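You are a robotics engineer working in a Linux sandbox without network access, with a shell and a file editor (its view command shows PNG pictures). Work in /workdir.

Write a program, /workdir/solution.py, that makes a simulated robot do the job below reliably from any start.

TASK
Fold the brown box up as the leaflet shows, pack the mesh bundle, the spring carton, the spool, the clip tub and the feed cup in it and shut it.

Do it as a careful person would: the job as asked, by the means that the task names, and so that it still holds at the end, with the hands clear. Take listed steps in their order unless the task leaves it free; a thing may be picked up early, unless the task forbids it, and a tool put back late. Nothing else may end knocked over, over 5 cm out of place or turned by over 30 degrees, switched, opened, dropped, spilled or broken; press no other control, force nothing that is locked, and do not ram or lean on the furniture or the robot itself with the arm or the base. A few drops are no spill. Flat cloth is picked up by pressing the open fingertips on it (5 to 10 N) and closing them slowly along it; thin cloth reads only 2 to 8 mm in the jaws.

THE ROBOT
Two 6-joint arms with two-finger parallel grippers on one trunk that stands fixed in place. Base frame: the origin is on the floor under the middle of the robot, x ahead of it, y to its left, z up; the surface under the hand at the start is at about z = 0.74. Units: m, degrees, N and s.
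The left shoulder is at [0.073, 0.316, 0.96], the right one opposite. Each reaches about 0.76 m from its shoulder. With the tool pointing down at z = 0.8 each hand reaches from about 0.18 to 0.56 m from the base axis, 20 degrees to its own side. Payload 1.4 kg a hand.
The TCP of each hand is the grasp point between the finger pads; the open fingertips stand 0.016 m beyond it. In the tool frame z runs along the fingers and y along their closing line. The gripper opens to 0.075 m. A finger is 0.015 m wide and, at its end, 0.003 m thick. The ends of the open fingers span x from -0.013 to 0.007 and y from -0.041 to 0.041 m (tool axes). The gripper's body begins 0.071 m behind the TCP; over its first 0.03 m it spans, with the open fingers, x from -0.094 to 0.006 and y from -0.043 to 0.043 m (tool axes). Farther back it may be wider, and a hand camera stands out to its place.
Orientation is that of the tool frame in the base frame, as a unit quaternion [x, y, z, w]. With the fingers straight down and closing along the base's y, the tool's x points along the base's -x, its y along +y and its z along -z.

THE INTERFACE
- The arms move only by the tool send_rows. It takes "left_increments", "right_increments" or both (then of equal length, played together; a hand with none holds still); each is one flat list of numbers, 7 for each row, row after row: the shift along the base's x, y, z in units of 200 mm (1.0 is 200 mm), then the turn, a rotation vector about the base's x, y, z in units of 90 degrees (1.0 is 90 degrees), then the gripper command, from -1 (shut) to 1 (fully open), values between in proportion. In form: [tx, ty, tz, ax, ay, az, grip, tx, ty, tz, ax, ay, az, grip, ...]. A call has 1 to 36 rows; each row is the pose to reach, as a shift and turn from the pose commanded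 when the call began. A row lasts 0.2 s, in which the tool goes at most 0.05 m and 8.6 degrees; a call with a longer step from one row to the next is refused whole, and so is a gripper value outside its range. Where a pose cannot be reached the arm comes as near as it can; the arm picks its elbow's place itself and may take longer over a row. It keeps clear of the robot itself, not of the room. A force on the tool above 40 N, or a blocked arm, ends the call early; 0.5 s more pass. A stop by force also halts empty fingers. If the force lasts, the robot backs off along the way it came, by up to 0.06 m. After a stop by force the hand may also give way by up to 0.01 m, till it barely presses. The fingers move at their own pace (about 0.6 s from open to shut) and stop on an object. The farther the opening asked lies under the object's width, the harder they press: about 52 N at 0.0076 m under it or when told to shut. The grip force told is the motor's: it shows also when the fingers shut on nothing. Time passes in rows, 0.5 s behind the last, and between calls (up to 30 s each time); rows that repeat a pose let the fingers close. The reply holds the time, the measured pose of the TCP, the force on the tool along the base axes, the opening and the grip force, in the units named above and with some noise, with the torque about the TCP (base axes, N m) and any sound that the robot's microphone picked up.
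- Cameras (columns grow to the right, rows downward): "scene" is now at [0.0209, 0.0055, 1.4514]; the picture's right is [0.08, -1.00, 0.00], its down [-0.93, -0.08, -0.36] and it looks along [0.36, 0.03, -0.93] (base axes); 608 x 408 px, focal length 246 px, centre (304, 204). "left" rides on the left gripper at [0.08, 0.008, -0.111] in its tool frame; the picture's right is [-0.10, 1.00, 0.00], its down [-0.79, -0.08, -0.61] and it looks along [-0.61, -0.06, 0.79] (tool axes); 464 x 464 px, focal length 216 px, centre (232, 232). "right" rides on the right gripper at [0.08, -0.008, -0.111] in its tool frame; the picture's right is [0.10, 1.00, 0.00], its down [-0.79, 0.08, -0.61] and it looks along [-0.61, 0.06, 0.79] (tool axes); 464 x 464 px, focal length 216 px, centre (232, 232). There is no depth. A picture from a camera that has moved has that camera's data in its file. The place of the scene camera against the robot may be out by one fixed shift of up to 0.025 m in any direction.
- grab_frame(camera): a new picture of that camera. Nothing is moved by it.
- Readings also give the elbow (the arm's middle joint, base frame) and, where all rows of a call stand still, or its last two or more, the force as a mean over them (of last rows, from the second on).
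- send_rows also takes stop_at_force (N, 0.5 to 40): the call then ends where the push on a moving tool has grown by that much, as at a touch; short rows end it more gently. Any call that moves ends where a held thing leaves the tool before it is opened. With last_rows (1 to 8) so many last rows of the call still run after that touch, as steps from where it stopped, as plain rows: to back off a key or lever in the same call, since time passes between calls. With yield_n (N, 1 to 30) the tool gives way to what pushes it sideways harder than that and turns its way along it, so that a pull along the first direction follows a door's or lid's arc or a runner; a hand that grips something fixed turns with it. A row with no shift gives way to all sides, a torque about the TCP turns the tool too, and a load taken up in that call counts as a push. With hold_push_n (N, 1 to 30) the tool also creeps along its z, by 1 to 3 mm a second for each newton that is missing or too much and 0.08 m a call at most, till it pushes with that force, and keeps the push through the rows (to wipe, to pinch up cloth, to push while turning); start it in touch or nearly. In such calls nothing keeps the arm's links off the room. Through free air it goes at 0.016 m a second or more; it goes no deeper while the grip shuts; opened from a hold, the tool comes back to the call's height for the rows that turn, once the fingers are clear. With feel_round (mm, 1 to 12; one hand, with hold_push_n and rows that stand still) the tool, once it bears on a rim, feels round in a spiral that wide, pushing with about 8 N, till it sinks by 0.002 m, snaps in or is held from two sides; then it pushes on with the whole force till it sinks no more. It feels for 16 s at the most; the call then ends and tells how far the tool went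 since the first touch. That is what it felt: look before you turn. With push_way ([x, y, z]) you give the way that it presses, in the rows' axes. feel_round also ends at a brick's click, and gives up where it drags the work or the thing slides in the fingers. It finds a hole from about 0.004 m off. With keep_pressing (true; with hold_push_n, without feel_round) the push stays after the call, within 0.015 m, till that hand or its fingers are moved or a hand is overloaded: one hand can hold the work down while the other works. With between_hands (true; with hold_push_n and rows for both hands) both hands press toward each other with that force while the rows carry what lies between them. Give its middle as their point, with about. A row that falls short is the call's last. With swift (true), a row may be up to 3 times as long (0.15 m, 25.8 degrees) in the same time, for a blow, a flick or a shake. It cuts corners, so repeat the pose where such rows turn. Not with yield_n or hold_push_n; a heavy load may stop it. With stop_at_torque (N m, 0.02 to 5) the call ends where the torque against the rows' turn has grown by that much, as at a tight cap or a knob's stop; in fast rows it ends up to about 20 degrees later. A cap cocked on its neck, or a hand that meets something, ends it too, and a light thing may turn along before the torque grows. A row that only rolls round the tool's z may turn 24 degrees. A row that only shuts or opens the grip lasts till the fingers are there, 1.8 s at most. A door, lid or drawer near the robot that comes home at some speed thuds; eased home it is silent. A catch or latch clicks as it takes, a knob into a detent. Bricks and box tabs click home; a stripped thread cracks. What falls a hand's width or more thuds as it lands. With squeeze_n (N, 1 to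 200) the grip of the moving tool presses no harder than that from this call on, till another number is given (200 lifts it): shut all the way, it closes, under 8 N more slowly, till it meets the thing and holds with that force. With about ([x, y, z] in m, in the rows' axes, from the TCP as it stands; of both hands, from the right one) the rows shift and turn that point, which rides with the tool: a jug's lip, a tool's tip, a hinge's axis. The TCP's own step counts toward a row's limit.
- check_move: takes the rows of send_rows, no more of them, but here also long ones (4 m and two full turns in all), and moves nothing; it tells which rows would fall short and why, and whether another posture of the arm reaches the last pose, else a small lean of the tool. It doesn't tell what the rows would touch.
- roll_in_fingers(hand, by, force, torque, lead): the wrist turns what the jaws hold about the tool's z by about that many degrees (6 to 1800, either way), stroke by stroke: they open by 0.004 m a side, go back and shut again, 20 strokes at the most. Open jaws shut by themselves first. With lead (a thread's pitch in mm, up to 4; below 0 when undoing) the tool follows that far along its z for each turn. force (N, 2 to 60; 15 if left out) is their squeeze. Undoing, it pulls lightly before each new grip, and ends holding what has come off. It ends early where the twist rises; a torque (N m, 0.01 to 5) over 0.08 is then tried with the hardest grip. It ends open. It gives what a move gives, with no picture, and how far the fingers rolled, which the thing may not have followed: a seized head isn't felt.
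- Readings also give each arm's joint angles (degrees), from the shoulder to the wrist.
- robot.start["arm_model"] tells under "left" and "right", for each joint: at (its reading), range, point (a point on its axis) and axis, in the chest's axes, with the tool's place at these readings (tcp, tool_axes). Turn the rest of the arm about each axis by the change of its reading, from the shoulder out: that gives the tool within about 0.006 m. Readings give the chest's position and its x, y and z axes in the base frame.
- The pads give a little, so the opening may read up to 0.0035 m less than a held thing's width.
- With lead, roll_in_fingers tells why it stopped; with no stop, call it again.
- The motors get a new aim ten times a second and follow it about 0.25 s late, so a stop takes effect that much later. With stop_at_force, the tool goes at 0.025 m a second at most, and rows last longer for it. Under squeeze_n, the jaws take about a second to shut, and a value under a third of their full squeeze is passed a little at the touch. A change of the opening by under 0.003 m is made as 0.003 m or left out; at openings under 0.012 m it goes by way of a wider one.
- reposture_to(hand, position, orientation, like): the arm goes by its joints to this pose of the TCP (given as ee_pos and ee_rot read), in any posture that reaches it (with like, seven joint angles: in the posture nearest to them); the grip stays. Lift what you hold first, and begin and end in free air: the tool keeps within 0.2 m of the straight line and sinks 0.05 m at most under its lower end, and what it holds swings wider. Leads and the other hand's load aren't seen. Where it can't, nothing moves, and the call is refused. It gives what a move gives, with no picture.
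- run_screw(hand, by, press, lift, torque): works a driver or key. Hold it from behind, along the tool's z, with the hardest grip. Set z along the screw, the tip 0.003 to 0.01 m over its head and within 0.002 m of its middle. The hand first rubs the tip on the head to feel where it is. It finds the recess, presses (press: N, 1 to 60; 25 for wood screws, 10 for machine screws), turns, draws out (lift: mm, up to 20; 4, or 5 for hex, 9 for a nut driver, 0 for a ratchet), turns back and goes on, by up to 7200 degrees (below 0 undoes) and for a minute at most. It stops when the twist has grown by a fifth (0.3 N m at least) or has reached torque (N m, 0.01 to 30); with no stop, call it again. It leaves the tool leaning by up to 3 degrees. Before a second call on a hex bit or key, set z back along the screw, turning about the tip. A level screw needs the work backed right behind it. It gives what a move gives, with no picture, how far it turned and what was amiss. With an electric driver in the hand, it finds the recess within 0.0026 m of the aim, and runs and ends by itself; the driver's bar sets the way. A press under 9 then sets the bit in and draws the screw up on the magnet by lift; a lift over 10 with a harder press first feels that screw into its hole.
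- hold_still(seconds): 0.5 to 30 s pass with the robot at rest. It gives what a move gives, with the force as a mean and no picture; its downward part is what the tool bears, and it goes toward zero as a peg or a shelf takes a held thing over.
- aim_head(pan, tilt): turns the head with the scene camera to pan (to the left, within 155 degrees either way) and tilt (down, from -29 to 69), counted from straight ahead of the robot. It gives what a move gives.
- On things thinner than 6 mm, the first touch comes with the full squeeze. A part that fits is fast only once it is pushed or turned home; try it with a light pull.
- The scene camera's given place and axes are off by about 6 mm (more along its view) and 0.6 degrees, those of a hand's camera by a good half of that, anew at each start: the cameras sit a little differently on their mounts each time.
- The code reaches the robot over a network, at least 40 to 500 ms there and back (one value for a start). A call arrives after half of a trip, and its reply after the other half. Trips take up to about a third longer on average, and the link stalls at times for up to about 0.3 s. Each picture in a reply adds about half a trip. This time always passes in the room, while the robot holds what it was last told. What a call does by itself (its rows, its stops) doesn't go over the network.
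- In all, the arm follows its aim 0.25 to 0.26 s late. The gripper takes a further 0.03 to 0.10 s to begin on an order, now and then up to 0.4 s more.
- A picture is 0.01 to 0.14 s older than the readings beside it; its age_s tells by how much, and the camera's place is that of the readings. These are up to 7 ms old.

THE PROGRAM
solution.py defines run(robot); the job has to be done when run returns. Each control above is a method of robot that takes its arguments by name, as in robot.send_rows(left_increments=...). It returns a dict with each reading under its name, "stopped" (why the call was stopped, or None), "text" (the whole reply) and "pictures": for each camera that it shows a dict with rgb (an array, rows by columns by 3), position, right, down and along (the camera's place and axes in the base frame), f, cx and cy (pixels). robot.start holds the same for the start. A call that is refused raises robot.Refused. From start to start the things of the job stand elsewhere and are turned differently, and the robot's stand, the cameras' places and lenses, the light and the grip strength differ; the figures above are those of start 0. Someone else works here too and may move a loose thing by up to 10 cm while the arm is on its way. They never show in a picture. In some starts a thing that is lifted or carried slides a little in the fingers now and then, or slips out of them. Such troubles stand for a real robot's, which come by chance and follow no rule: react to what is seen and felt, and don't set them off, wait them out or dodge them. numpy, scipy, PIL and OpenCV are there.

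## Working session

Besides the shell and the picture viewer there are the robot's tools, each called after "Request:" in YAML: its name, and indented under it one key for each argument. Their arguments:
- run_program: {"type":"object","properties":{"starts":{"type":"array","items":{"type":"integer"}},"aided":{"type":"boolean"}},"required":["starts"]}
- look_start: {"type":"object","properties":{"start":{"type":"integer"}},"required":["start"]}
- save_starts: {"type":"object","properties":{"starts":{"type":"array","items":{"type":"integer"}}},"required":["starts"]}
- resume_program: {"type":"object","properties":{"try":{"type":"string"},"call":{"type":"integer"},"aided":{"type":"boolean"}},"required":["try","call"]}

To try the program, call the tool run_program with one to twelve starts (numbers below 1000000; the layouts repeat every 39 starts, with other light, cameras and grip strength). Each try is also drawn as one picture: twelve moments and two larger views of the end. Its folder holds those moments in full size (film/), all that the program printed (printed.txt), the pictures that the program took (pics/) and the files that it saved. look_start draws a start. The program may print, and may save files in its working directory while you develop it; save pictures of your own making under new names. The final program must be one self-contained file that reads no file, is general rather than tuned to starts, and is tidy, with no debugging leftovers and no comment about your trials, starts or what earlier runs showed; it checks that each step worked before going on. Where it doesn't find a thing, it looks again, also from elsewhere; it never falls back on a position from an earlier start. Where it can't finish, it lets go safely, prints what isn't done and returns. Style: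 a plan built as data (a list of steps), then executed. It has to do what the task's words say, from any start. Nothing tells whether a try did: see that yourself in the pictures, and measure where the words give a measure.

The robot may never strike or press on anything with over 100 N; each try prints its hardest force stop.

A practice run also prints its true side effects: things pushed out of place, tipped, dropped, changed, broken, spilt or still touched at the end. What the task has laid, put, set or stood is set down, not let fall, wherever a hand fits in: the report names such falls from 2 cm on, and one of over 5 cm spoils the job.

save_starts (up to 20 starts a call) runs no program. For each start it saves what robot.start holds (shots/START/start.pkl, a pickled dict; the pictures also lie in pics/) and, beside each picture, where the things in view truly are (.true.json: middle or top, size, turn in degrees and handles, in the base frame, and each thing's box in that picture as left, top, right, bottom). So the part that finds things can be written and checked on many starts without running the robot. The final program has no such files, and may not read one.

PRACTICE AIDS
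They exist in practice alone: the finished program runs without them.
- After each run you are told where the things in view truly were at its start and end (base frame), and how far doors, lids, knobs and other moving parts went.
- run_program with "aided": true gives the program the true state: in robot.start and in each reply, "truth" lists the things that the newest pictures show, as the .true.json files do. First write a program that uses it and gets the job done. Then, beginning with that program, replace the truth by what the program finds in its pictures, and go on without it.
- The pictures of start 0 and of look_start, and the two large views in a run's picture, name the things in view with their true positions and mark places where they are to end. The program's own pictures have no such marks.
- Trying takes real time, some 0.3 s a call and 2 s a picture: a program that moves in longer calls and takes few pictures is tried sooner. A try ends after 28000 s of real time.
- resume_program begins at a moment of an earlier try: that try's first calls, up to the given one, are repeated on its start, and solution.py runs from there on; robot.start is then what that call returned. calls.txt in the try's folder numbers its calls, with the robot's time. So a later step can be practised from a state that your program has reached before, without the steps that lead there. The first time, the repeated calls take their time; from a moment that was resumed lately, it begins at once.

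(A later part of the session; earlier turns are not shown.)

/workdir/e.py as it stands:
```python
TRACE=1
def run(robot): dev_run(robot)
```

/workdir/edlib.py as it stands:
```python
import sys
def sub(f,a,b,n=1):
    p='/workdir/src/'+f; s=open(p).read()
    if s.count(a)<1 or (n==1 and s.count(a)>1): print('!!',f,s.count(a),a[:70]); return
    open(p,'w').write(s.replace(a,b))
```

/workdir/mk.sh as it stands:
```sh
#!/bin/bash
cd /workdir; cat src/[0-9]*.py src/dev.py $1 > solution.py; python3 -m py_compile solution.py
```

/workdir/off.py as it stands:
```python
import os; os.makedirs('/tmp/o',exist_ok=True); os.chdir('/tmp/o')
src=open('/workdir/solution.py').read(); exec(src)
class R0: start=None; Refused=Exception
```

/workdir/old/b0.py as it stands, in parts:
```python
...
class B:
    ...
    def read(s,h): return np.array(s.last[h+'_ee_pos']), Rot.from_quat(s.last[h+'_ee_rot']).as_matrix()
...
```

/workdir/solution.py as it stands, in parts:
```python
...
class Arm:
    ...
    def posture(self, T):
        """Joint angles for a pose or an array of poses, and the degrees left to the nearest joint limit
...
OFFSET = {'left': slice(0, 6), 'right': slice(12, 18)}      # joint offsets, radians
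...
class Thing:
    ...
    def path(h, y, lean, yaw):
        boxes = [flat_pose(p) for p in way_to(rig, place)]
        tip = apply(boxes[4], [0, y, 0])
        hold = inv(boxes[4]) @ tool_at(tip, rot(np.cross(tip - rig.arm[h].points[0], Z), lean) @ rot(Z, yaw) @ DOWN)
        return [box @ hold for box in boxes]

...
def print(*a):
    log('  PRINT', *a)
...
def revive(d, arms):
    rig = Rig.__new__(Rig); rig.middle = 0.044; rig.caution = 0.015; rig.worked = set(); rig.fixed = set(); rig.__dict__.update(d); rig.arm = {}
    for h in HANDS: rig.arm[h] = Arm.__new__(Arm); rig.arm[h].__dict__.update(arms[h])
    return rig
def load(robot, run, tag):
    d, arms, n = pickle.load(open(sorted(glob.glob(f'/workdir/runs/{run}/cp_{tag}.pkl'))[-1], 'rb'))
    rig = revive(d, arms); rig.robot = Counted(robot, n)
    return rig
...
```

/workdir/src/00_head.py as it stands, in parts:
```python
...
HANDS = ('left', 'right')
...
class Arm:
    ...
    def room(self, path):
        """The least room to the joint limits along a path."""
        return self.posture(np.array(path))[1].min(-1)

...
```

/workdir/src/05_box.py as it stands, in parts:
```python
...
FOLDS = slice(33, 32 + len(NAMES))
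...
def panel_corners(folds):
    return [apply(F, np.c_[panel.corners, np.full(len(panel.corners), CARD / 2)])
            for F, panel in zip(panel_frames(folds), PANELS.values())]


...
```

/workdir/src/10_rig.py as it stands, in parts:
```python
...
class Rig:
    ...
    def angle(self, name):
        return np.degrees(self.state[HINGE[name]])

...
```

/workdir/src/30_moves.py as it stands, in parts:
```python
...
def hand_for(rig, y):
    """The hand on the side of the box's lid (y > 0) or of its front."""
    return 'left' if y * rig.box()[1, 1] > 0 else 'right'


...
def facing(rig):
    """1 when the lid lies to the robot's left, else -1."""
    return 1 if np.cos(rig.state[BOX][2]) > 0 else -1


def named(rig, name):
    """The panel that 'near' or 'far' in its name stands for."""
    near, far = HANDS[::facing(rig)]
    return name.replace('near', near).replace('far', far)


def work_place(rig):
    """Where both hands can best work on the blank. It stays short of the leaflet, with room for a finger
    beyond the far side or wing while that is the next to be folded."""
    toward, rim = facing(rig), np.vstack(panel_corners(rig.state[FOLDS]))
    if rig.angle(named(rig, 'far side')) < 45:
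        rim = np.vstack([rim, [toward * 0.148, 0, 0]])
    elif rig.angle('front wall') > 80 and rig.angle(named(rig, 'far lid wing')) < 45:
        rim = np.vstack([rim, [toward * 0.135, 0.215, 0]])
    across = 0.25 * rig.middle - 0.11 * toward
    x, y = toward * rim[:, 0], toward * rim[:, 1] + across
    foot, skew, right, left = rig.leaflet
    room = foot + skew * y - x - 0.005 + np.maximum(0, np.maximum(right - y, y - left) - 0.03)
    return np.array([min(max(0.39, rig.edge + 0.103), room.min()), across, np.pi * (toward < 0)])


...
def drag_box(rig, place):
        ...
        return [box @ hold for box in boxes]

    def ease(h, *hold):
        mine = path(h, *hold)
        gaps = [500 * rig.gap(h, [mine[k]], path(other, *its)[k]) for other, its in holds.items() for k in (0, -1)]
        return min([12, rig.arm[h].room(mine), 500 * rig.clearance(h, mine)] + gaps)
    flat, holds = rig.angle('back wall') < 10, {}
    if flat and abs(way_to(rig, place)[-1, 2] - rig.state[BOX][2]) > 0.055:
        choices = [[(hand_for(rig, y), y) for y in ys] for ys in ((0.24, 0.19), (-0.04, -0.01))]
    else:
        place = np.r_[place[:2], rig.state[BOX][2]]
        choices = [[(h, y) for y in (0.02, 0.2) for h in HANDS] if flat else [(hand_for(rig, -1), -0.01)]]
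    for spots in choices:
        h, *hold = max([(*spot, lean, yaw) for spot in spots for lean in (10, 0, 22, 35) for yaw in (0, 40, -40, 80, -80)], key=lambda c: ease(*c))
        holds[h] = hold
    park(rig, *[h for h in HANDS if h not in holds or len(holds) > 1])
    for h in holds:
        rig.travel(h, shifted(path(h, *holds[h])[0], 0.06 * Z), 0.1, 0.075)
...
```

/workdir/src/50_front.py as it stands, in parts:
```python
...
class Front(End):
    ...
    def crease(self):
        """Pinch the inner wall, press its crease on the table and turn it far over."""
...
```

```bash
cd /workdir && cat src/00_head.py
```

```text
"""Fold the mailer box, pack five things in it and shut it."""
import contextlib
import re

import cv2
import numpy as np
from scipy.spatial.transform import Rotation

TABLE = 0.74
HALF_TABLE = 0.6        # from the table's middle to the wall at either end
MM = 0.001
X, Y, Z = np.eye(3)
HANDS = ('left', 'right')
SIDE = {'left': 1, 'right': -1}
OTHER = {'left': 'right', 'right': 'left'}


class Failed(Exception):
    """An attempt at a step went wrong."""


# ---------------------------------------------------------------- geometry

def unit(v):
    v = np.asarray(v, float)
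    return v / np.linalg.norm(v)


def turn(vec):
    return cv2.Rodrigues(np.asarray(vec, float))[0]


def rot(axis, degrees):
    return turn(unit(axis) * np.radians(degrees))


def rotvec(R):
    return Rotation.from_matrix(R).as_rotvec()


def pose(p=(0, 0, 0), R=np.eye(3)):
    T = np.eye(4)
    T[:3, :3], T[:3, 3] = R, p
    return T


def inv(T):
    return pose(-T[:3, :3].T @ T[:3, 3], T[:3, :3].T)


def apply(T, points):
    return np.asarray(points, float) @ T[:3, :3].T + T[:3, 3]


def axes(z, x):
    """The rotation with this z axis and its x axis as near to x as can be."""
    z = unit(z)
    x = unit(np.asarray(x, float) - z * (z @ x))
    return np.column_stack([x, np.cross(z, x), z])


def about(point, axis, degrees):
    R = rot(axis, degrees)
    return pose(np.asarray(point) - R @ point, R)


def nudged(T, twist):
    """T shifted by twist[:3] and turned about its own origin by twist[3:]."""
    return pose(T[:3, 3] + twist[:3], turn(twist[3:]) @ T[:3, :3])


def shifted(T, shift):
    return pose(T[:3, 3] + shift, T[:3, :3])


def twist_to(A, B):
    return np.r_[B[:3, 3] - A[:3, 3], rotvec(B[:3, :3] @ A[:3, :3].T)]


def cross(a, b):
    return np.stack([a[..., 1] * b[..., 2] - a[..., 2] * b[..., 1],
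                     a[..., 2] * b[..., 0] - a[..., 0] * b[..., 2],
                     a[..., 0] * b[..., 1] - a[..., 1] * b[..., 0]], -1)


def polar(degrees):
    return np.array([np.cos(np.radians(degrees)), np.sin(np.radians(degrees))])


def bearing(v):
    return np.degrees(np.arctan2(v[1], v[0]))


def slopes(function, at):
    here = function(at)
    return np.array([(function(at + 1e-5 * e) - here) / 1e-5 for e in np.eye(len(at))]).T


DOWN = axes(-Z, -X)


# ---------------------------------------------------------------- the arms

JOINTS = [0, 1, 3, 4, 5, 6]
FRICTION = np.array([0.24, 0.65, 0.55, 0.38, 0.42, 0.35])   # degrees that a joint trails its aim
PLAY = np.array([0.18, 0.05, 0.04, 0.05, 0.07, 0.04])       # degrees of backlash, each way
STIFFNESS = np.array([80, 80, 80, 10, 10, 10])              # N m a radian
TIP = np.array([0.002, 0, 0.0155])                          # the end of the shut fingers, tool frame
SAG = np.array([0.0, 0.07, 0.05, 0.55, 0.35, 0.0])          # degrees for each N m of weight
HAND_BALLS = MM * np.array([                                # the hand as balls: x, y, z, radius
    (0, 30, 0, 16), (0, -30, 0, 16), (-14, 36, -28, 24), (-14, -36, -28, 24), (-35, 38, -58, 30), (-35, -38, -58, 30),
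    (-72, 25, -78, 34), (-72, -25, -78, 34), (-18, 25, -84, 34), (-18, -25, -84, 34), (-44, 0, -125, 40),
    (-44, 0, -166, 42), (25, 0, -135, 22), (82, 0, -118, 34)])


class Arm:
    """Kinematics of one arm; angles in degrees."""

    def __init__(self, start, hand):
        model = start['arm_model'][hand]
        chest = pose(start['chest position'], np.array(start['chest axes']).T)
        self.side, self.zero = SIDE[hand], np.array(model['at'])[JOINTS]
        self.low, self.high = np.array(model['range'])[JOINTS].T
        self.low[2] = 15        # the elbow never goes through the straight
        self.points = apply(chest, np.array(model['point'])[JOINTS])
        self.axes = np.array([chest[:3, :3] @ unit(model['axis'][j]) for j in JOINTS])
        tool = Rotation.from_matrix(np.array(model['tool_axes']).T).as_matrix()
        self.tool = chest @ pose(model['tcp'], tool)

    def chain(self, q):
        """The tool's pose, and a point on and the direction of each joint's axis."""
        R, t = np.eye(3), np.zeros(3)
        points, dirs = np.empty((6, 3)), np.empty((6, 3))
        for j, angle in enumerate(np.radians(q - self.zero)):
            points[j], dirs[j] = R @ self.points[j] + t, R @ self.axes[j]
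            Q = turn(dirs[j] * angle)
            R, t = Q @ R, Q @ (t - points[j]) + points[j]
        return pose(t, R) @ self.tool, points, dirs

    def fk(self, q):
        return self.chain(q)[0]

    def jacobian(self, q, point=(0, 0, 0)):
        T, points, dirs = self.chain(q)
        return np.vstack([cross(dirs, apply(T, point) - points).T, dirs.T])

    def strain(self, q, wrench):
        """How far the aim must lie beyond q for the fingertips to put this force and torque on things."""
        return np.degrees(self.jacobian(q, TIP).T @ wrench / STIFFNESS) if np.any(wrench) else 0

    def ik(self, goal, q, rounds=30):
        """Joint angles near q for this pose, and how far they miss it (m)."""
        weight = np.array([1, 1, 1, 0.15, 0.15, 0.15])
        for _ in range(rounds):
            T, points, dirs = self.chain(q)
            miss = weight * np.r_[goal[:3, 3] - T[:3, 3], cv2.Rodrigues(goal[:3, :3] @ T[:3, :3].T)[0].ravel()]
            if miss @ miss < 1e-9:
                break
            J = weight[:, None] * np.vstack([cross(dirs, T[:3, 3] - points).T, dirs.T])
            step = np.degrees(np.linalg.solve(J.T @ J + (2e-5 + 0.15 * np.linalg.norm(miss)) * np.eye(6), J.T @ miss))
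            q = np.clip(q + step * min(1, 25 / (abs(step).max() + 1e-9)), self.low, self.high)
        return q, np.linalg.norm(miss)

    def posture(self, T):
        """Joint angles for a pose or an array of poses, and the degrees left to the nearest joint limit
        or to a straight elbow (below 0: out of reach)."""
        x, z = T[..., :3, 0], T[..., :3, 2]
        wrist = T[..., :3, 3] - 0.044 * x - 0.1662 * z - self.points[0]
        swing = np.arctan2(wrist[..., 1], wrist[..., 0])
        ahead = np.stack([np.cos(swing), np.sin(swing), 0 * swing], -1)
        pitch = np.arctan2(-z[..., 2], (z * ahead).sum(-1))
        yaw = np.arcsin(np.clip(cross(ahead, z)[..., 2], -1, 1))
        under = -np.sin(pitch)[..., None] * ahead - np.cos(pitch)[..., None] * Z
        roll = np.arctan2((cross(under, x) * z).sum(-1), (under * x).sum(-1))
        out = np.hypot(wrist[..., 0], wrist[..., 1]) - 0.02 - 0.0741 * np.cos(pitch)
        up = wrist[..., 2] - 0.0409 + 0.0741 * np.sin(pitch)
        upper, fore, span = 0.264, 0.2523, np.hypot(out, up)
        bend = np.arccos(np.clip((span ** 2 - upper ** 2 - fore ** 2) / (2 * upper * fore), -1, 1))
        shoulder = np.arctan2(out, up) - np.arctan2(fore * np.sin(bend), upper + fore * np.cos(bend))
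        elbow = bend + np.radians(13.8)
        q = np.degrees(np.stack([-self.side * swing, shoulder, elbow, pitch - shoulder - elbow + np.pi / 2,
                                 np.pi / 2 + self.side * yaw, -self.side * roll], -1))
        room = np.minimum(q - self.low, self.high - q).min(-1)
        return q, np.minimum(room, np.degrees(bend) - 15 - 1000 * np.maximum(0, span - upper - fore))

    def room(self, path):
        """The least room to the joint limits along a path."""
        return self.posture(np.array(path))[1].min(-1)

    def balls(self, T):
        """The hand and the arm as balls (x, y, z, radius) for a pose or an array of poses."""
        q = np.radians(self.posture(T)[0])
        ahead = np.stack([np.cos(q[..., 0]), -self.side * np.sin(q[..., 0]), 0 * q[..., 0]], -1)
        shoulder = self.points[0] + 0.02 * ahead + 0.0409 * Z
        elbow = shoulder + 0.264 * (np.sin(q[..., 1:2]) * ahead + np.cos(q[..., 1:2]) * Z)
        pitch = q[..., 1:4].sum(-1, keepdims=True) - np.pi / 2
        hand = np.swapaxes(T[..., :3, :3] @ HAND_BALLS[:, :3].T + T[..., :3, 3:], -1, -2)
        knuckle = hand[..., 11, :] - 0.0741 * (np.cos(pitch) * ahead - np.sin(pitch) * Z)
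        motor = hand[..., 11, :] + 0.065 * (np.sin(pitch) * ahead + np.cos(pitch) * Z)
        links = np.stack([motor] + [a + t * (b - a) for a, b in ((shoulder, elbow), (elbow, knuckle)) for t in np.linspace(0.2, 1, 5)], -2)
        radii = np.r_[HAND_BALLS[:, 3], 0.043, [0.05] * 4, 0.07, 0.06, [0.045] * 4]
        middles = np.concatenate([hand, links], -2)
        return np.concatenate([middles, np.broadcast_to(radii[:, None], middles.shape[:-1] + (1,))], -1)

    def sag(self, q):
        """How far the joints give under the arm's weight."""
        T, points, dirs = self.chain(q)
        places = np.array([(points[1] + points[2]) / 2, (points[2] + points[3]) / 2, (points[3] + points[4]) / 2,
                           points[5], apply(T, [-0.028, 0, -0.1])])
        masses = np.array([1.2, 1.0, 0.45, 0.4, 0.78])
        borne = np.arange(1, 6)[None] >= np.arange(6)[:, None]
        levers = cross(places[None] - points[:, None], -9.81 * Z) * (borne * masses)[..., None]
        return SAG * (levers.sum(1) * dirs).sum(1)
```

```bash
cd /workdir && ./v.py 133_start29 3 0.9 224 225 241; sed -n '220,242p' runs/133_start29/calls.txt | cut -c1-220
```

```text
220 502.9 s send_rows
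221 507.2 s send_rows
222 507.7 s grab_frame
223 513.6 s send_rows
224 514.1 s grab_frame
225 515.5 s grab_frame
226 518.6 s send_rows
227 519.9 s send_rows
228 521.2 s send_rows
229 522.5 s send_rows
230 525.5 s send_rows
231 527.3 s send_rows
232 529.5 s send_rows
233 532.1 s send_rows
234 535.1 s send_rows
235 541.0 s send_rows
236 545.5 s send_rows
237 547.8 s send_rows
238 549.1 s send_rows
239 550.3 s reposture_to
240 552.9 s send_rows
241 553.3 s grab_frame
242 555.1 s grab_frame
```

View /workdir/pics/m.png

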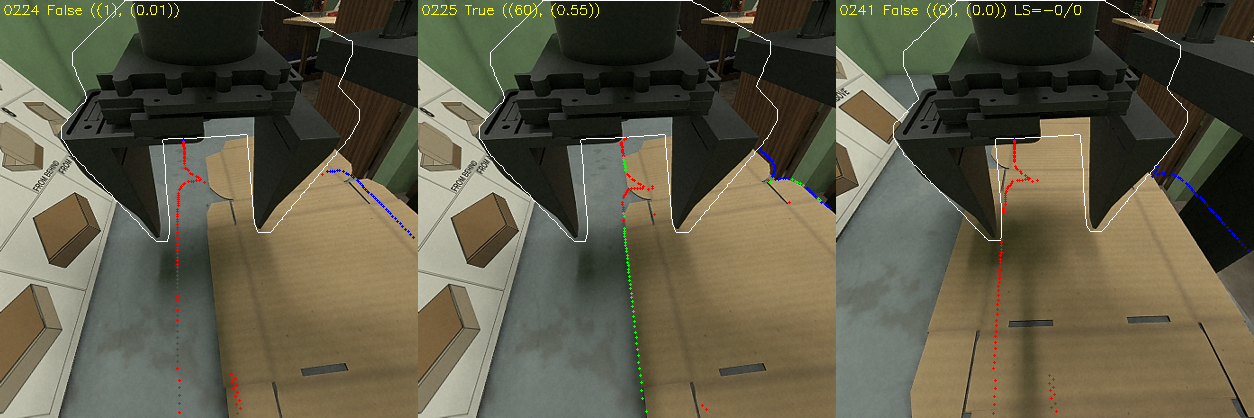

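```bash
cd /workdir && cat > /tmp/q.py <<'E'
import pickle,sys,glob,numpy as np
sys.path.insert(0,'/workdir')
import os; os.chdir('/tmp')
import solution as S
np.set_printoptions(precision=1,suppress=True,linewidth=200)
for f in sorted(glob.glob('/workdir/runs/%s/ob_0%s*.pkl'%(sys.argv[1],sys.argv[2])))[:int(sys.argv[3])]:
    d,arms,name,*_=pickle.load(open(f,'rb')); rig=S.revive(d,arms)
    if name=='scene': continue
    h=name
    print(f[-8:-4],name,'read',np.array(rig.reply[h+'_joint angles']),'q',rig.q[h],'post',rig.arm[h].posture(rig.read[h])[0], 'pos',rig.read[h][:3,3]*1000, 'aim', rig.aim[h][:3,3]*1000,'off',np.degrees(rig.state[S.OFFSET[h]]))
print(rig.arm['left'].low, rig.arm['left'].high)
E
python3 /tmp/q.py 133_start29 2 20
```

```text
0205 right read [26.8 33.8  0.  98.3 36.2 88.6 29.1] q [26.9 33.9 98.2 36.1 88.6 29.1] post [26.9 33.8 98.3 36.1 88.6 29.1] pos [405.7 -96.3 817.2] aim [402.7 -96.6 810.2] off [-2.7 -0.3 -0.8  1.7  1.5 -2.7]
0224 left read [ 22.5  71.3   0.   28.1  86.   86.7 -70.4] q [ 22.5  71.2  28.4  85.8  86.8 -70.3] post [ 22.6  71.2  28.4  85.8  86.8 -70.4] pos [519.2 144.  823.7] aim [520.6 139.6 823.9] off [ 2.5 -1.7  0.8 -6.3 -0.4  1.2]
0225 left read [ 22.5  71.3   0.   28.1  86.   86.7 -70.4] q [ 22.5  71.2  28.4  85.8  86.8 -70.3] post [ 22.6  71.2  28.4  85.8  86.8 -70.4] pos [519.2 144.  823.7] aim [520.6 139.6 823.9] off [ 2.5 -1.7  0.8 -6.3 -0.4  1.2]
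0241 left read [ 22.   53.8   0.   62.5  69.6  86.1 -70.6] q [ 22.   53.8  62.6  69.5  86.1 -70.5] post [ 22.   53.8  62.7  69.5  86.1 -70.5] pos [478.9 163.  821.1] aim [485.  158.6 829.7] off [ 2.5 -1.8  1.  -6.3 -0.4  1.2]
0242 left read [ 22.   53.8   0.   62.5  69.6  86.1 -70.6] q [ 22.   53.8  62.6  69.5  86.1 -70.5] post [ 22.   53.8  62.7  69.5  86.1 -70.5] pos [478.9 163.  821.1] aim [485.  158.6 829.7] off [ 2.5 -1.8  1.  -6.3 -0.4  1.2]
0276 right read [25.1 36.9  0.  92.8 38.  88.7 28.8] q [25.2 36.9 92.9 38.  88.6 28.7] post [25.1 36.9 92.9 37.9 88.6 28.7] pos [428.1 -99.5 818.3] aim [424.2 -99.7 810.2] off [-2.6 -0.3 -0.7  1.7  1.5 -2.6]
0297 right read [24.7 36.2  0.  93.7 38.2 88.6 27.7] q [24.8 36.1 93.7 38.1 88.6 27.8] post [24.7 36.1 93.8 38.  88.6 27.8] pos [ 425.9 -104.4  819.8] aim [ 421.4 -103.8  810.4] off [-2.6 -0.4 -0.5  1.6  1.5 -2.7]
[-148.  -88.   15.  -88.    2. -118.] [173. 118. 175.  88. 178. 118.]
```

```bash
cd /workdir && cat src/45_ears.py src/50_front.py
```

```text
def sweep_ear(rig, h, name, target, height):
    """Sweep an ear inward with the shut fingers."""
    panel = PANELS[name]
    sense = -np.sign(panel.crease[0] * panel.out[1])

    def arc(lean, yaw):
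        box = rig.box()
        hinge, out = apply(box, [np.sign(panel.crease[0]) * 0.0925, panel.crease[1], height]), box[:3, :3] @ panel.out
        rays = [rot(Z, -sense * fold) @ out for fold in np.linspace(rig.angle(name) - 34, target - 7, 12)]
        R = rot(np.cross(hinge - rig.arm[h].points[0], Z), lean)
        return [tool_at(hinge + 0.036 * ray, R @ rot(ray, -12 * sense * (lean == 0)) @ rot(Z, yaw) @ axes(-Z, -out)) for ray in rays]
    way = max([(lean, yaw) for lean in (0, 12, 22) for yaw in (0, 25, -25, 50, -50, 75, -75)], key=lambda way: rig.ease(h, arc(*way)))
    rig.travel(h, shifted(arc(*way)[0], (0.06 - height) * Z), 0.085, 0.0)
    observe(rig, h, (name, -10, 110))
    path = arc(*way)
    rig.go(h, shifted(path[0], (0.06 - height) * Z), path[0])
    rig.force_along(h, path[1:] + path[-1:], 0.0, TIP, most=5)
    rig.go(h, *path[-2:-7:-2], shifted(path[-6], (0.075 - height) * Z))
    rig.go(h, rig.goal[h], grip=0.075, rest=2)
    rig.expect({name: 80})
    observe(rig, h, (name, -10, 110))


def fold_ears(rig, end, rest, target, height):
    """Hold the lid down and turn both ears at one end of the box inward."""
    h, names = hand_for(rig, -1), [side + ' ' + end + ' ear' for side in HANDS]
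    pin_lid(rig)
    for name in names:
        for more in (0, 6, 10):
            if rig.angle(name) < rest:
                sweep_ear(rig, h, name, target + more, height)
    withdraw(rig, OTHER[h])
    if min(map(rig.angle, names)) < rest - 3:
        raise Failed('the %s ears spring back' % end)


LOCKED = {'front wall': 89.4, 'wall top': 79.5, 'inner wall': 99.5,
          'left side': 88.7, 'right side': 88.7, 'left front ear': 90, 'right front ear': 90}
SPRUNG = {'front wall': 45, 'wall top': 28, 'inner wall': 72}


class End:
    """The hand that works on the chain of three panels at the box's front or back, with its camera toward the robot."""

    def __init__(self, rig, y, names):
        self.rig, self.hand, self.y, self.names = rig, hand_for(rig, y), y, names

    @property
    def out(self):
        return self.y * self.rig.box()[:3, 1]

    @property
    def axis(self):
        return self.y * self.rig.box()[:3, 0]

    @property
    def upright(self):
        return leaning(self.rig, self.y, 0)

    def frames(self, *angles):
        """The three panels' frames at these folds."""
        folds, index = self.rig.state[FOLDS].copy(), [NAMES.index(name) for name in self.names]
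        folds[np.subtract(index, 1)] = np.radians(angles)
        return self.rig.box() @ panel_frames(folds)[index]

    def tool(self, tip, lean, aside=0.0):
        """The hand leaning inward, with the middle between its fingertips so far outward from a point."""
        R = rot(self.axis, lean)
        return tool_at(tip + aside * R @ self.out, R @ self.upright)

    def pinch(self, where, opening, *loose, dip=0):
        """Look, then go over a panel's free edge to the pose that where tells, and shut the jaws.
        The way in is flatter than the fingers by dip degrees."""
        rig, h = self.rig, self.hand
        rig.travel(h, shifted(where(), -0.045 * where()[:3, 2]), 0.1, 0.06)
        observe(rig, h, *loose)
        T = where()
        outside = shifted(T, -0.04 * rot(self.axis, -dip) @ T[:3, 2])
        rig.go(h, outside, grip=opening, step=0.012)
        rig.go(h, T, step=0.012)
        rig.settle(h, 0.002, 2)
        rig.go(h, T, grip=0.0, rest=4)

    def play(self, steps):
        for T, opening, push in steps:
            self.rig.go(self.hand, T, grip=opening, push=push, step=0.01, loose=True)


class Front(End):
    def __init__(self, rig):
        super().__init__(rig, -1, ('front wall', 'wall top', 'inner wall'))

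    def crease(self):
        """Pinch the inner wall, press its crease on the table and turn it far over."""
        rig, h = self.rig, self.hand

        def step(fold):
            frame, aside = self.frames(0, rig.angle('wall top'), fold - rig.angle('wall top'))[2], 0.027 * self.upright[:, 0]
            T = self.tool(apply(frame, [0, -0.156, CARD / 2]) + aside, fold - 90)
            push = wrench_at(T, apply(frame, PANELS['inner wall'].crease) + aside, -18 * Z)
            return T, 0.0, push + np.r_[0, 0, 0, 0.17 * self.axis * (fold > 43)]

        def first():
            return max(42, rig.angle('wall top') + rig.angle('inner wall'))
        self.pinch(lambda: step(first())[0], 0.028, ('inner wall', 0, 90), dip=min(42, 1.7 * (first() - rig.angle('inner wall'))))
        steps = [step(fold) for fold in np.linspace(first(), 132, 9)]
        self.play(steps + [(step(98)[0], 0.0, np.zeros(6)), (step(87)[0], 0.03, np.zeros(6))])
        rig.go(h, shifted(rig.goal[h], 0.06 * Z), shifted(rig.goal[h], 0.065 * Z), grip=[0.03, 0.075], rest=2)
        observe(rig, h, ('inner wall', 0, 100))

    def lift(self):
        """Pinch the inner wall and lift the front wall by it."""
        rig, h = self.rig, self.hand

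        def step(wall):
            top, rise = rig.angle('wall top'), rig.angle('wall top') + rig.angle('inner wall') - 90
            lean = np.interp(wall, [0, 46], [rise, min(16, rise + 46)])
            frames = self.frames(wall, top, lean + 90 - wall - top)
            T = self.tool(apply(frames[2], [0, -0.156, CARD / 2]), lean)
            return T, 0.0, wrench_at(T, apply(frames[2], PANELS['inner wall'].crease), 4.5 * frames[0][:3, 2] * (wall > 0))
        self.pinch(lambda: step(rig.angle('front wall'))[0], 0.03)
        steps = [step(wall) for wall in np.linspace(rig.angle('front wall'), 46, 6)]
        self.play(steps + [(step(28)[0], 0.0, np.zeros(6)), (step(28)[0], 0.045, np.zeros(6))])
        rig.go(h, shifted(rig.goal[h], 0.05 * Z), shifted(rig.goal[h], 0.06 * Z), grip=[0.045, 0.075], rest=2)
        observe(rig, h, ('front wall', 0, 50))

    def roll(self):
        """Push the front wall up with one finger, and roll the inner wall over it with the other."""
        rig, h = self.rig, self.hand
        line, steps, aside = self.upright.T @ self.out, [], 0.05 * self.upright[:, 0]
        for wall in np.r_[np.arange(rig.angle('front wall') - 4, 86, 7), 89]:
            outer = apply(self.frames(wall, 0, 0)[0], [0, np.interp(wall, [30, 80], [-0.1235, -0.117]), -0.002]) + aside
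            steps.append((self.tool(outer, np.interp(wall, [35, 80], [-48, -62]), -0.0375), 0.075))
        steps += [(self.tool(outer, -62, -w / 2), w) for w in (0.068, 0.061, 0.054, 0.047)]
        for inner in np.arange(54, 178, 8):
            top = 1.8 * max(0, inner - 135)
            tip = apply(self.frames(89, top, inner - top)[2], [0, -0.165, -0.001]) + aside
            lean = min(-2, -np.degrees(np.arctan2((tip - outer)[2], (outer - tip) @ self.out)))
            opening = (outer - tip) @ self.out / np.cos(np.radians(lean))
            steps.append((self.tool(tip, lean, opening / 2), opening))
        path, grips = zip(*steps)
        rig.travel(h, shifted(path[0], 0.04 * self.out + 0.012 * Z), 0.12, 0.075)
        rig.go(h, path[0], step=0.01)
        rig.force_along(h, path[1:], grips[1:], [TIP + w / 2 * line for w in grips[1:]])
        for opening in (0.009, 0.006, 0.003):
            rig.go(h, rig.goal[h], grip=opening, rest=3, loose=True)

    def astride(self, height, opening, pitch):
        """The hand over the standing front wall, with its outer finger on the wall's face."""
        T = self.tool(apply(self.rig.box(), [0, -0.0885, height]) + 0.05 * self.upright[:, 0], 0, -opening / 2)
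        return about(apply(T, TIP), T[:3, 1], pitch) @ T

    def seat(self):
        """Clamp the doubled wall low down, ease the grip, and press the wall's top with the edge of the gripper's body
        till the tabs click. The creases give slowly, so the last presses are held for some seconds."""
        rig, h = self.rig, self.hand

        def clamp(*openings):
            for opening in openings:
                rig.go(h, rig.goal[h], grip=opening, push=-3 * Z, step=0.005, rest=4, loose=True)
        now = apply(rig.tool(h), TIP)[2] - TABLE
        for opening, height, pitch in ((0.013, 0.028, 3), (0.016, 0.02, 6), (0.019, 0.012, 9), (0.019, 0.012, 12)):
            rig.go(h, self.astride(min(now, height), opening, pitch), grip=opening, push=-3 * Z, step=0.005, loose=True)
        rig.go(h, self.astride(0.012, 0.01, 12), grip=0.012, push=-3 * Z, step=0.005, loose=True)
        clamp(0.005, 0.013, 0.0085)
        now = apply(rig.tool(h), TIP)[2] - TABLE
        touch = np.degrees(np.arccos((0.0485 - now) / 0.129)) - 48
        for pitch, force in [(-7, 3), (-3, 3), (0, 4)] + [(1, force) for force in (10, 16, 22, 25, 27, 28, 28, 28, 29, 29, 30, 31, 31)]:
            if rig.clicks >= 2:
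                break
            for opening in (0.0085, 0.009):
                if rig.reply[h + '_grasp_force'] > 28:
                    clamp(0.013, opening)
            T = self.astride(now, 0.01, touch + pitch)
            with contextlib.suppress(Failed):
                rig.go(h, T, push=wrench_at(T, apply(T, [-0.094, 0, -0.071]), -force * Z), step=0.01, rest=30 if force > 27 else 2, loose=True)
        T = self.astride(now, 0.01, 15)
        rig.go(h, T, step=0.01, loose=True)
        rig.go(h, T, shifted(T, 0.06 * Z), grip=0.03, step=0.015, rest=0, loose=True)

    def stands(self):
        """Look from above whether the wall stands doubled or has sprung back."""
        rig, h, shares = self.rig, self.hand, []
        rig.travel(h, self.astride(0.082, 0.01, 15), 0.08, 0.075)
        shot = rig.look(h)
        rig.doubt(BOX, [0.004, 0.004, 0.02])
        for angles, loose in ((LOCKED, ()), (SPRUNG, [('front wall', 10, 70)])):
            rig.expect(angles)
            shares.append(track(rig, shot, loose, rig.state[BOX])[1])
        if shares[0] > shares[1]:
            rig.expect(LOCKED)
        else:
            rig.clicks = 0
        observe(rig, h, ('front wall', 10, 92))
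        return rig.angle('front wall') > 72


def crease_inner_wall(rig):
    pin_lid(rig)
    Front(rig).crease()
    withdraw(rig, hand_for(rig, 1))
    if rig.angle('inner wall') < 58:
        raise Failed('the inner wall springs back')


def raise_front(rig):
    hold_base(rig, 0.04, 33, 23)
    for _ in range(3):
        if rig.angle('front wall') < 14:
            Front(rig).lift()
    if rig.angle('front wall') < 14:
        raise Failed('the front wall stays flat')


def lock_front(rig):
    """The tabs must click; a wall that stands without is pressed once more."""
    front, again = Front(rig), not rig.push[hand_for(rig, 1)].any()
    if again:
        hold_base(rig, 0.04, 33, 23)
    standing = again and front.stands()
    if standing:
        rig.go(front.hand, *[shifted(front.astride(z, 0.03, 0), 0.01 * front.out) for z in (0.065, 0.03)], grip=0.03, step=0.012)
    else:
        front.roll()
    front.seat()
    locked = front.stands() and (standing or rig.clicks >= 2)
    withdraw(rig, OTHER[front.hand])
    if not locked:
        raise Failed('the tabs have not caught')
    rig.fix(LOCKED)
```

```bash
cd /workdir && python3 - <<'E'
exec(open('/workdir/edlib.py').read())
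sub('30_moves.py', '''    """Where both hands can best work on the blank. It stays short of the leaflet, with room for a finger
    beyond the far side or wing while that is the next to be folded."""
    toward, rim = facing(rig), np.vstack(panel_corners(rig.state[FOLDS]))
    if rig.angle(named(rig, 'far side')) < 45:
        rim = np.vstack([rim, [toward * 0.148, 0, 0]])
    elif rig.angle('front wall') > 80 and rig.angle(named(rig, 'far lid wing')) < 45:
        rim = np.vstack([rim, [toward * 0.135, 0.215, 0]])
    across = 0.25 * rig.middle - 0.11 * toward
''', '''    """Where both hands can best work on the blank: near the robot and short of the leaflet. A far side or wing that
    is the next to be folded needs room for a finger beyond it, a near one needs the table under its crease."""
    toward, kind = facing(rig), 'lid wing' if rig.angle('front wall') > 80 else 'side'
    rim, inset = np.vstack(panel_corners(rig.state[FOLDS])), 0.078
    if rig.angle(named(rig, 'far ' + kind)) < 45:
        rim = np.vstack([rim, [toward * 0.148, 0, 0] if kind == 'side' else [toward * 0.135, 0.215, 0]])
    elif rig.angle(named(rig, 'near ' + kind)) < 45:
        inset = 0.103
    across = 0.25 * rig.middle - 0.11 * toward
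''')
sub('30_moves.py', '''min(max(0.39, rig.edge + 0.103), room.min())''', '''min(max(0.39, rig.edge + inset), room.min())''')
sub('30_moves.py', '''        choices = [[(hand_for(rig, y), y) for y in ys] for ys in ((0.24, 0.19), (-0.04, -0.01))]
''', '''        bare = max(rig.angle(side + ' side') for side in HANDS) < 10
        choices = [[(hand_for(rig, y), y) for y in ys[not bare:]] for ys in ((0.275, 0.24, 0.19), (-0.07, -0.04, -0.01))]
''')
E
./mk.sh e.py; cat src/35_handle.py
```

```text
# ---------------------------------------------------------------- handling the things

SEEN = 0.66         # how well a thing must show to be believed
PAD = np.array([0, 0, 0.008])
VIEWS = [(0, 0, 0), (-0.05, 0.05, -0.02), (-0.05, -0.05, -0.02), (0, 0, 0)]      # shifts of the looking hand, against glare
BERTHS = {'spring carton': (0.043, -0.036), 'mesh bundle': (-0.0385, -0.036),       # from the middle of the box, base axes
          'clip tub': (0.0535, 0.036), 'feed cup': (0.0, 0.036), 'spool': (-0.0535, 0.036)}


def find_things(rig, names=THINGS):
    """Look for these things from the head, and with the hands for those that it does not show."""
    park(rig, *HANDS)
    views = [('scene', None)] + [(h, pose([x, SIDE[h] * y + rig.middle, 0.94], rot(Y, -15) @ DOWN)) for y in (0.42, 0.22) for x in (0.3, 0.45) for h in HANDS]
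    missing = set(names)
    for camera, T in views:
        if T is not None:
            rig.travel(camera, T, 0.2)
        shot = rig.look(camera)
        for name in sorted(missing):
            place, shows = find_thing(rig, shot, THINGS[name], np.array([0.45, rig.middle]), 0.6)
            if shows > SEEN:
                rig.places[name] = place
                missing.remove(name)
        if T is not None:
            park(rig, camera)
        if not missing:
            return
    raise Failed('not found: ' + ', '.join(sorted(missing)))


def survey(rig):
    park(rig, *HANDS)
    find_table(rig, rig.look('scene'))
    find_things(rig)


def floor_at(rig, place):
    return CARD if (abs(apply(inv(rig.box()), [*place[:2], TABLE])[:2]) < 0.085).all() else 0.0


def hand_at(place):
    return 'left' if place[1] > 0 else 'right'


def grasp_pose(rig, place, yaw, lean):
    """The hand round a thing, with its camera toward this yaw, leaning to the camera's side."""
    R = axes(-Z, [*polar(yaw), 0]) @ rot(Y, -lean)
    return pose(np.r_[place[:2], TABLE + floor_at(rig, place) + 0.014 + 0.00006 * abs(lean)] - R @ PAD, R)


def finger_room(rig, thing, T, opening):
    """How far the open fingers stay from the other things."""
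    fingers = apply(T, [(x, s * (opening / 2 + 0.004), 0) for x in (0.007, -0.008, -0.02) for s in (1, -1)])[:, :2]
    rims = [np.float32(THINGS[name].outline(place)[:, :2]) for name, place in rig.places.items() if name != thing.name]
    return min([0.02] + [-cv2.pointPolygonTest(rim, tuple(point), True) - 0.004 for rim in rims for point in fingers])


def best_grasp(rig, h, thing, place, leans=(0, 12, -12, 24, -24, 35, 44, 51), yaws=None):
    """The most upright grasp that leaves room: (ease, lean, yaw)."""
    if yaws is None:
        yaws = np.arange(0, 360, 15) if thing.round else np.degrees(place[2]) + np.array([0, 180])
    best = (-np.inf,)
    for lean in leans:
        for yaw in yaws:
            T = grasp_pose(rig, place, yaw, lean)
            path = [T, shifted(T, 0.06 * Z - 0.04 * T[:3, 2] * (lean > 30))]
            ease = min(10, rig.arm[h].room(path), 3 + 500 * rig.clearance(h, path), 1 + 1000 * finger_room(rig, thing, T, thing.width + 0.02))
            best = max(best, (ease - 0.01 * abs(rig.arm[h].posture(T)[0][5]), lean, yaw))
        if best[0] > 2:
            break
    return best


def pick(rig, h, thing, height, leans):
    """Look at a thing from near and take it. Tells the lean of the grasp, and the hand's pose relative to the thing."""
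    place, boxed = rig.places[thing.name], floor_at(rig, rig.places[thing.name]) > 0
    yaws = np.degrees(rig.state[BOX][2]) + np.array([0, 180]) if boxed and thing.round else None
    opening = min(0.075, thing.width + (0.012 if boxed else 0.026))
    for view in VIEWS:
        ease, lean, yaw = best_grasp(rig, h, thing, place, leans, yaws)
        if ease < -8:
            raise Failed('no way to take the ' + thing.name)
        T = grasp_pose(rig, place, yaw, lean)
        over = 0.065 * Z - 0.04 * T[:3, 2] * (lean > 30)
        aside = shifted(T, over + T[:3, :3] @ view)
        rig.travel(h, aside if rig.ease(h, [aside]) > 0 else shifted(T, over), height, 0.075)
        seen, shows = find_thing(rig, rig.look(h), thing, place, 0.13, floor_at(rig, place))
        if shows < SEEN:
            find_things(rig, [thing.name])
            seen = rig.places[thing.name]
        turned = (seen[2] - place[2] + np.pi / 2) % np.pi - np.pi / 2
        near = shows >= SEEN and np.linalg.norm(seen[:2] - place[:2]) < 0.02 and abs(turned) < 0.3
        place = rig.places[thing.name] = seen
        if near:
            break
    else:
        raise Failed('the %s is not to be made out' % thing.name)
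    yaw += np.degrees(turned)
    T = grasp_pose(rig, place, yaw, lean)
    rig.go(h, *[shifted(T, over)] * any(view), shifted(T, 0.04 * Z), T, grip=opening, step=0.012)
    rig.settle(h, 0.002)
    rig.go(h, T, grip=0.0, squeeze_n=thing.squeeze, rest=11)
    hold = inv(flat_pose([*place[:2], np.radians(yaw)])) @ shifted(rig.tool(h), -floor_at(rig, place) * Z)
    hold[1, 3] = 0
    if not holds(rig, h, thing):
        release(rig, h, 0.075)
        raise Failed('the %s is not in the fingers' % thing.name)
    return lean, hold


def holds(rig, h, thing):
    return -0.009 < rig.width(h) - thing.width < 0.006 and rig.reply[h + '_grasp_force'] > 3


def release(rig, h, opening):
    T = rig.goal[h]
    rig.go(h, T, grip=opening, rest=2, squeeze_n=200, loose=True)
    rig.go(h, shifted(T, 0.045 * Z), shifted(T, 0.075 * Z), grip=[opening, 0.075], step=0.012, loose=True)


def carry(rig, h, thing, hold, place, height):
    rig.travel(h, shifted(flat_pose(place) @ hold, 0.06 * Z), height, step=0.03)
    if not holds(rig, h, thing):
        rig.go(h, rig.goal[h], grip=0.075, squeeze_n=200, loose=True)
        find_things(rig, [thing.name])
        raise Failed('the %s slipped out' % thing.name)


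def set_down(rig, h, thing, hold, place):
    T = shifted(flat_pose(place) @ hold, floor_at(rig, place) * Z)
    rig.go(h, shifted(T, 0.048 * Z), step=0.012, loose=True)
    rig.settle(h, 0.0015)
    rig.go(h, shifted(T, 0.01 * Z), T, push=[np.zeros(3), -2 * Z], step=0.008, loose=True)
    rig.go(h, rig.tool(h), rest=0, loose=True)
    release(rig, h, thing.width + 0.009)
    seen, shows = find_thing(rig, rig.look(h), thing, place, 0.06, floor_at(rig, place))
    rig.places[thing.name] = seen
    if shows < SEEN:
        find_things(rig, [thing.name])


def in_the_way(rig, thing, place, margin=0.0):
    """Whether a thing would be in the way of the blank or the hands."""
    work, rim = work_place(rig), thing.outline(place)
    zones = [(p, 0.15, -0.19, 0.34) for p in way_to(rig, work)] + [(work, 0.17, -0.245, 0.44), (packing_place(rig), 0.17, -0.2, 0.29)]
    return any((abs(apply(inv(flat_pose(p)), rim)[:, :2] - [0, (front + back) / 2]) < np.array([side, (back - front) / 2]) + margin).all(1).any()
               for p, side, front, back in zones)


def spare_spot(rig, h, thing, leans):
    """A free spot at the side, from which the thing can be taken with the hand upright."""
    points, _, bare = bare_table(rig, rig.look('scene'))
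    free = cv2.distanceTransform((bare & (points[..., 0] > max(0.2, rig.edge))).astype('u1'), cv2.DIST_L2, 5) * 0.004
    spots = points[::3, ::3][(free[::3, ::3] > thing.radius + 0.008) & (SIDE[h] * points[::3, ::3, 1] > 0.25)][:, :2]
    for name, place in rig.places.items():
        if name != thing.name:
            spots = spots[np.linalg.norm(spots - place[:2], axis=1) > thing.radius + THINGS[name].radius + 0.015]
    for spot in sorted(spots, key=lambda spot: np.linalg.norm((spot - [0.42, 0.38 * SIDE[h] + 0.25 * rig.middle]) * [0.6, 1])):
        place = np.r_[spot, np.pi]
        if not in_the_way(rig, thing, place, 0.008) and all(best_grasp(rig, h, thing, place, [lean], [180])[0] > 4 for lean in leans):
            return place
    raise Failed('no spot for the ' + thing.name)


def is_ready(rig, name, leans):
    thing, place = THINGS[name], rig.places[name]
    return (best_grasp(rig, hand_at(place), thing, place, leans)[0] > 1
            and (rig.angle('back wall') > 15 or not in_the_way(rig, thing, place)))


def rake(rig, h, thing):
    """Draw a thing that is too far off to be grasped nearer, with the fingertips on its top."""
    def way(lean, swing, side):
        top = np.r_[rig.places[thing.name][:2], TABLE + thing.height]
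        out = unit((top - rig.arm[h].points[0]) * [1, 1, 0])
        across = rot(Z, swing) @ np.cross(Z, out)
        R = rot(across, -lean) @ axes(-Z, side * across)
        return [tool_at(top + shift, R) for shift in (0.04 * Z - 0.05 * out, 0.015 * Z, 0 * Z, -0.08 * out, 0.05 * Z - 0.13 * out)]
    best = max([(lean, swing, side) for lean in (45, 55, 62) for swing in (0, 15, -15, 30, -30) for side in (1, -1)], key=lambda c: rig.ease(h, way(*c)))
    rig.travel(h, way(*best)[0], 0.1, 0.075)
    seen, shows = find_thing(rig, rig.look(h), thing, rig.places[thing.name], 0.13)
    if shows > SEEN:
        rig.places[thing.name] = seen
    _, over, on, near, away = way(*best)
    rig.go(h, over, grip=0.0, step=0.012, rest=2)
    rig.settle(h, 0.002)
    rig.go(h, on, on, near, push=[np.zeros(3), -5 * Z, -5 * Z], step=0.008, rest=2)
    rig.go(h, near, shifted(near, 0.015 * Z), away, step=0.012)
    find_things(rig, [thing.name])


def put_aside(rig, name, leans=(0,)):
    """Move a thing that is in the way, or awkward to take at these leans, to a spot at the side."""
    if is_ready(rig, name, leans):
        return
    thing, h = THINGS[name], hand_at(rig.places[name])
    park(rig, *HANDS)
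    for _ in range(3):
        ease, lean, _ = best_grasp(rig, h, thing, rig.places[name])
        if ease > 0 or np.linalg.norm(rig.places[name][:2] - rig.arm[h].points[0][:2]) < 0.5:
            break
        rake(rig, h, thing)
    spot = spare_spot(rig, h, thing, {0, lean, *leans})
    _, hold = pick(rig, h, thing, headroom(rig), [lean])
    carry(rig, h, thing, hold, spot, headroom(rig))
    set_down(rig, h, thing, hold, spot)
    if not is_ready(rig, name, leans):
        raise Failed('the %s is still in the way' % name)


def berth(rig, name):
    """Where a thing goes in the box."""
    box = rig.box()
    way = np.sign(box[0, 0])
    return np.r_[apply(box, [way * BERTHS[name][0], way * BERTHS[name][1] + 0.0035, 0])[:2], rig.state[BOX][2] + np.pi * (way > 0)]


def is_packed(rig, name):
    rim = apply(inv(rig.box()), THINGS[name].outline(rig.places[name]))
    miss = abs(rig.places[name] - berth(rig, name))
    return abs(rim[:, 0]).max() < 0.0835 and -0.072 < rim[:, 1].min() and rim[:, 1].max() < 0.08 and miss[0] < 0.006 and miss[1] < 0.01


def pack(rig, name):
    thing, h = THINGS[name], 'right' if name in ('spring carton', 'feed cup') else 'left'
    park(rig, OTHER[h])
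    height = headroom(rig) + 0.01 if h == hand_for(rig, 1) else 0.09
    lean = max((0, 10, 20), key=lambda lean: min(12, rig.arm[h].room([shifted(grasp_pose(rig, berth(rig, name), 180, lean), z * Z) for z in (0, 0.08)])) - 0.01 * lean)
    if not floor_at(rig, rig.places[name]):
        put_aside(rig, name, [lean])
    _, hold = pick(rig, h, thing, height, [lean])
    carry(rig, h, thing, hold, berth(rig, name), height)
    observe(rig, h)
    set_down(rig, h, thing, hold, berth(rig, name))
    if not is_packed(rig, name):
        raise Failed('the %s is not in its place' % name)
```

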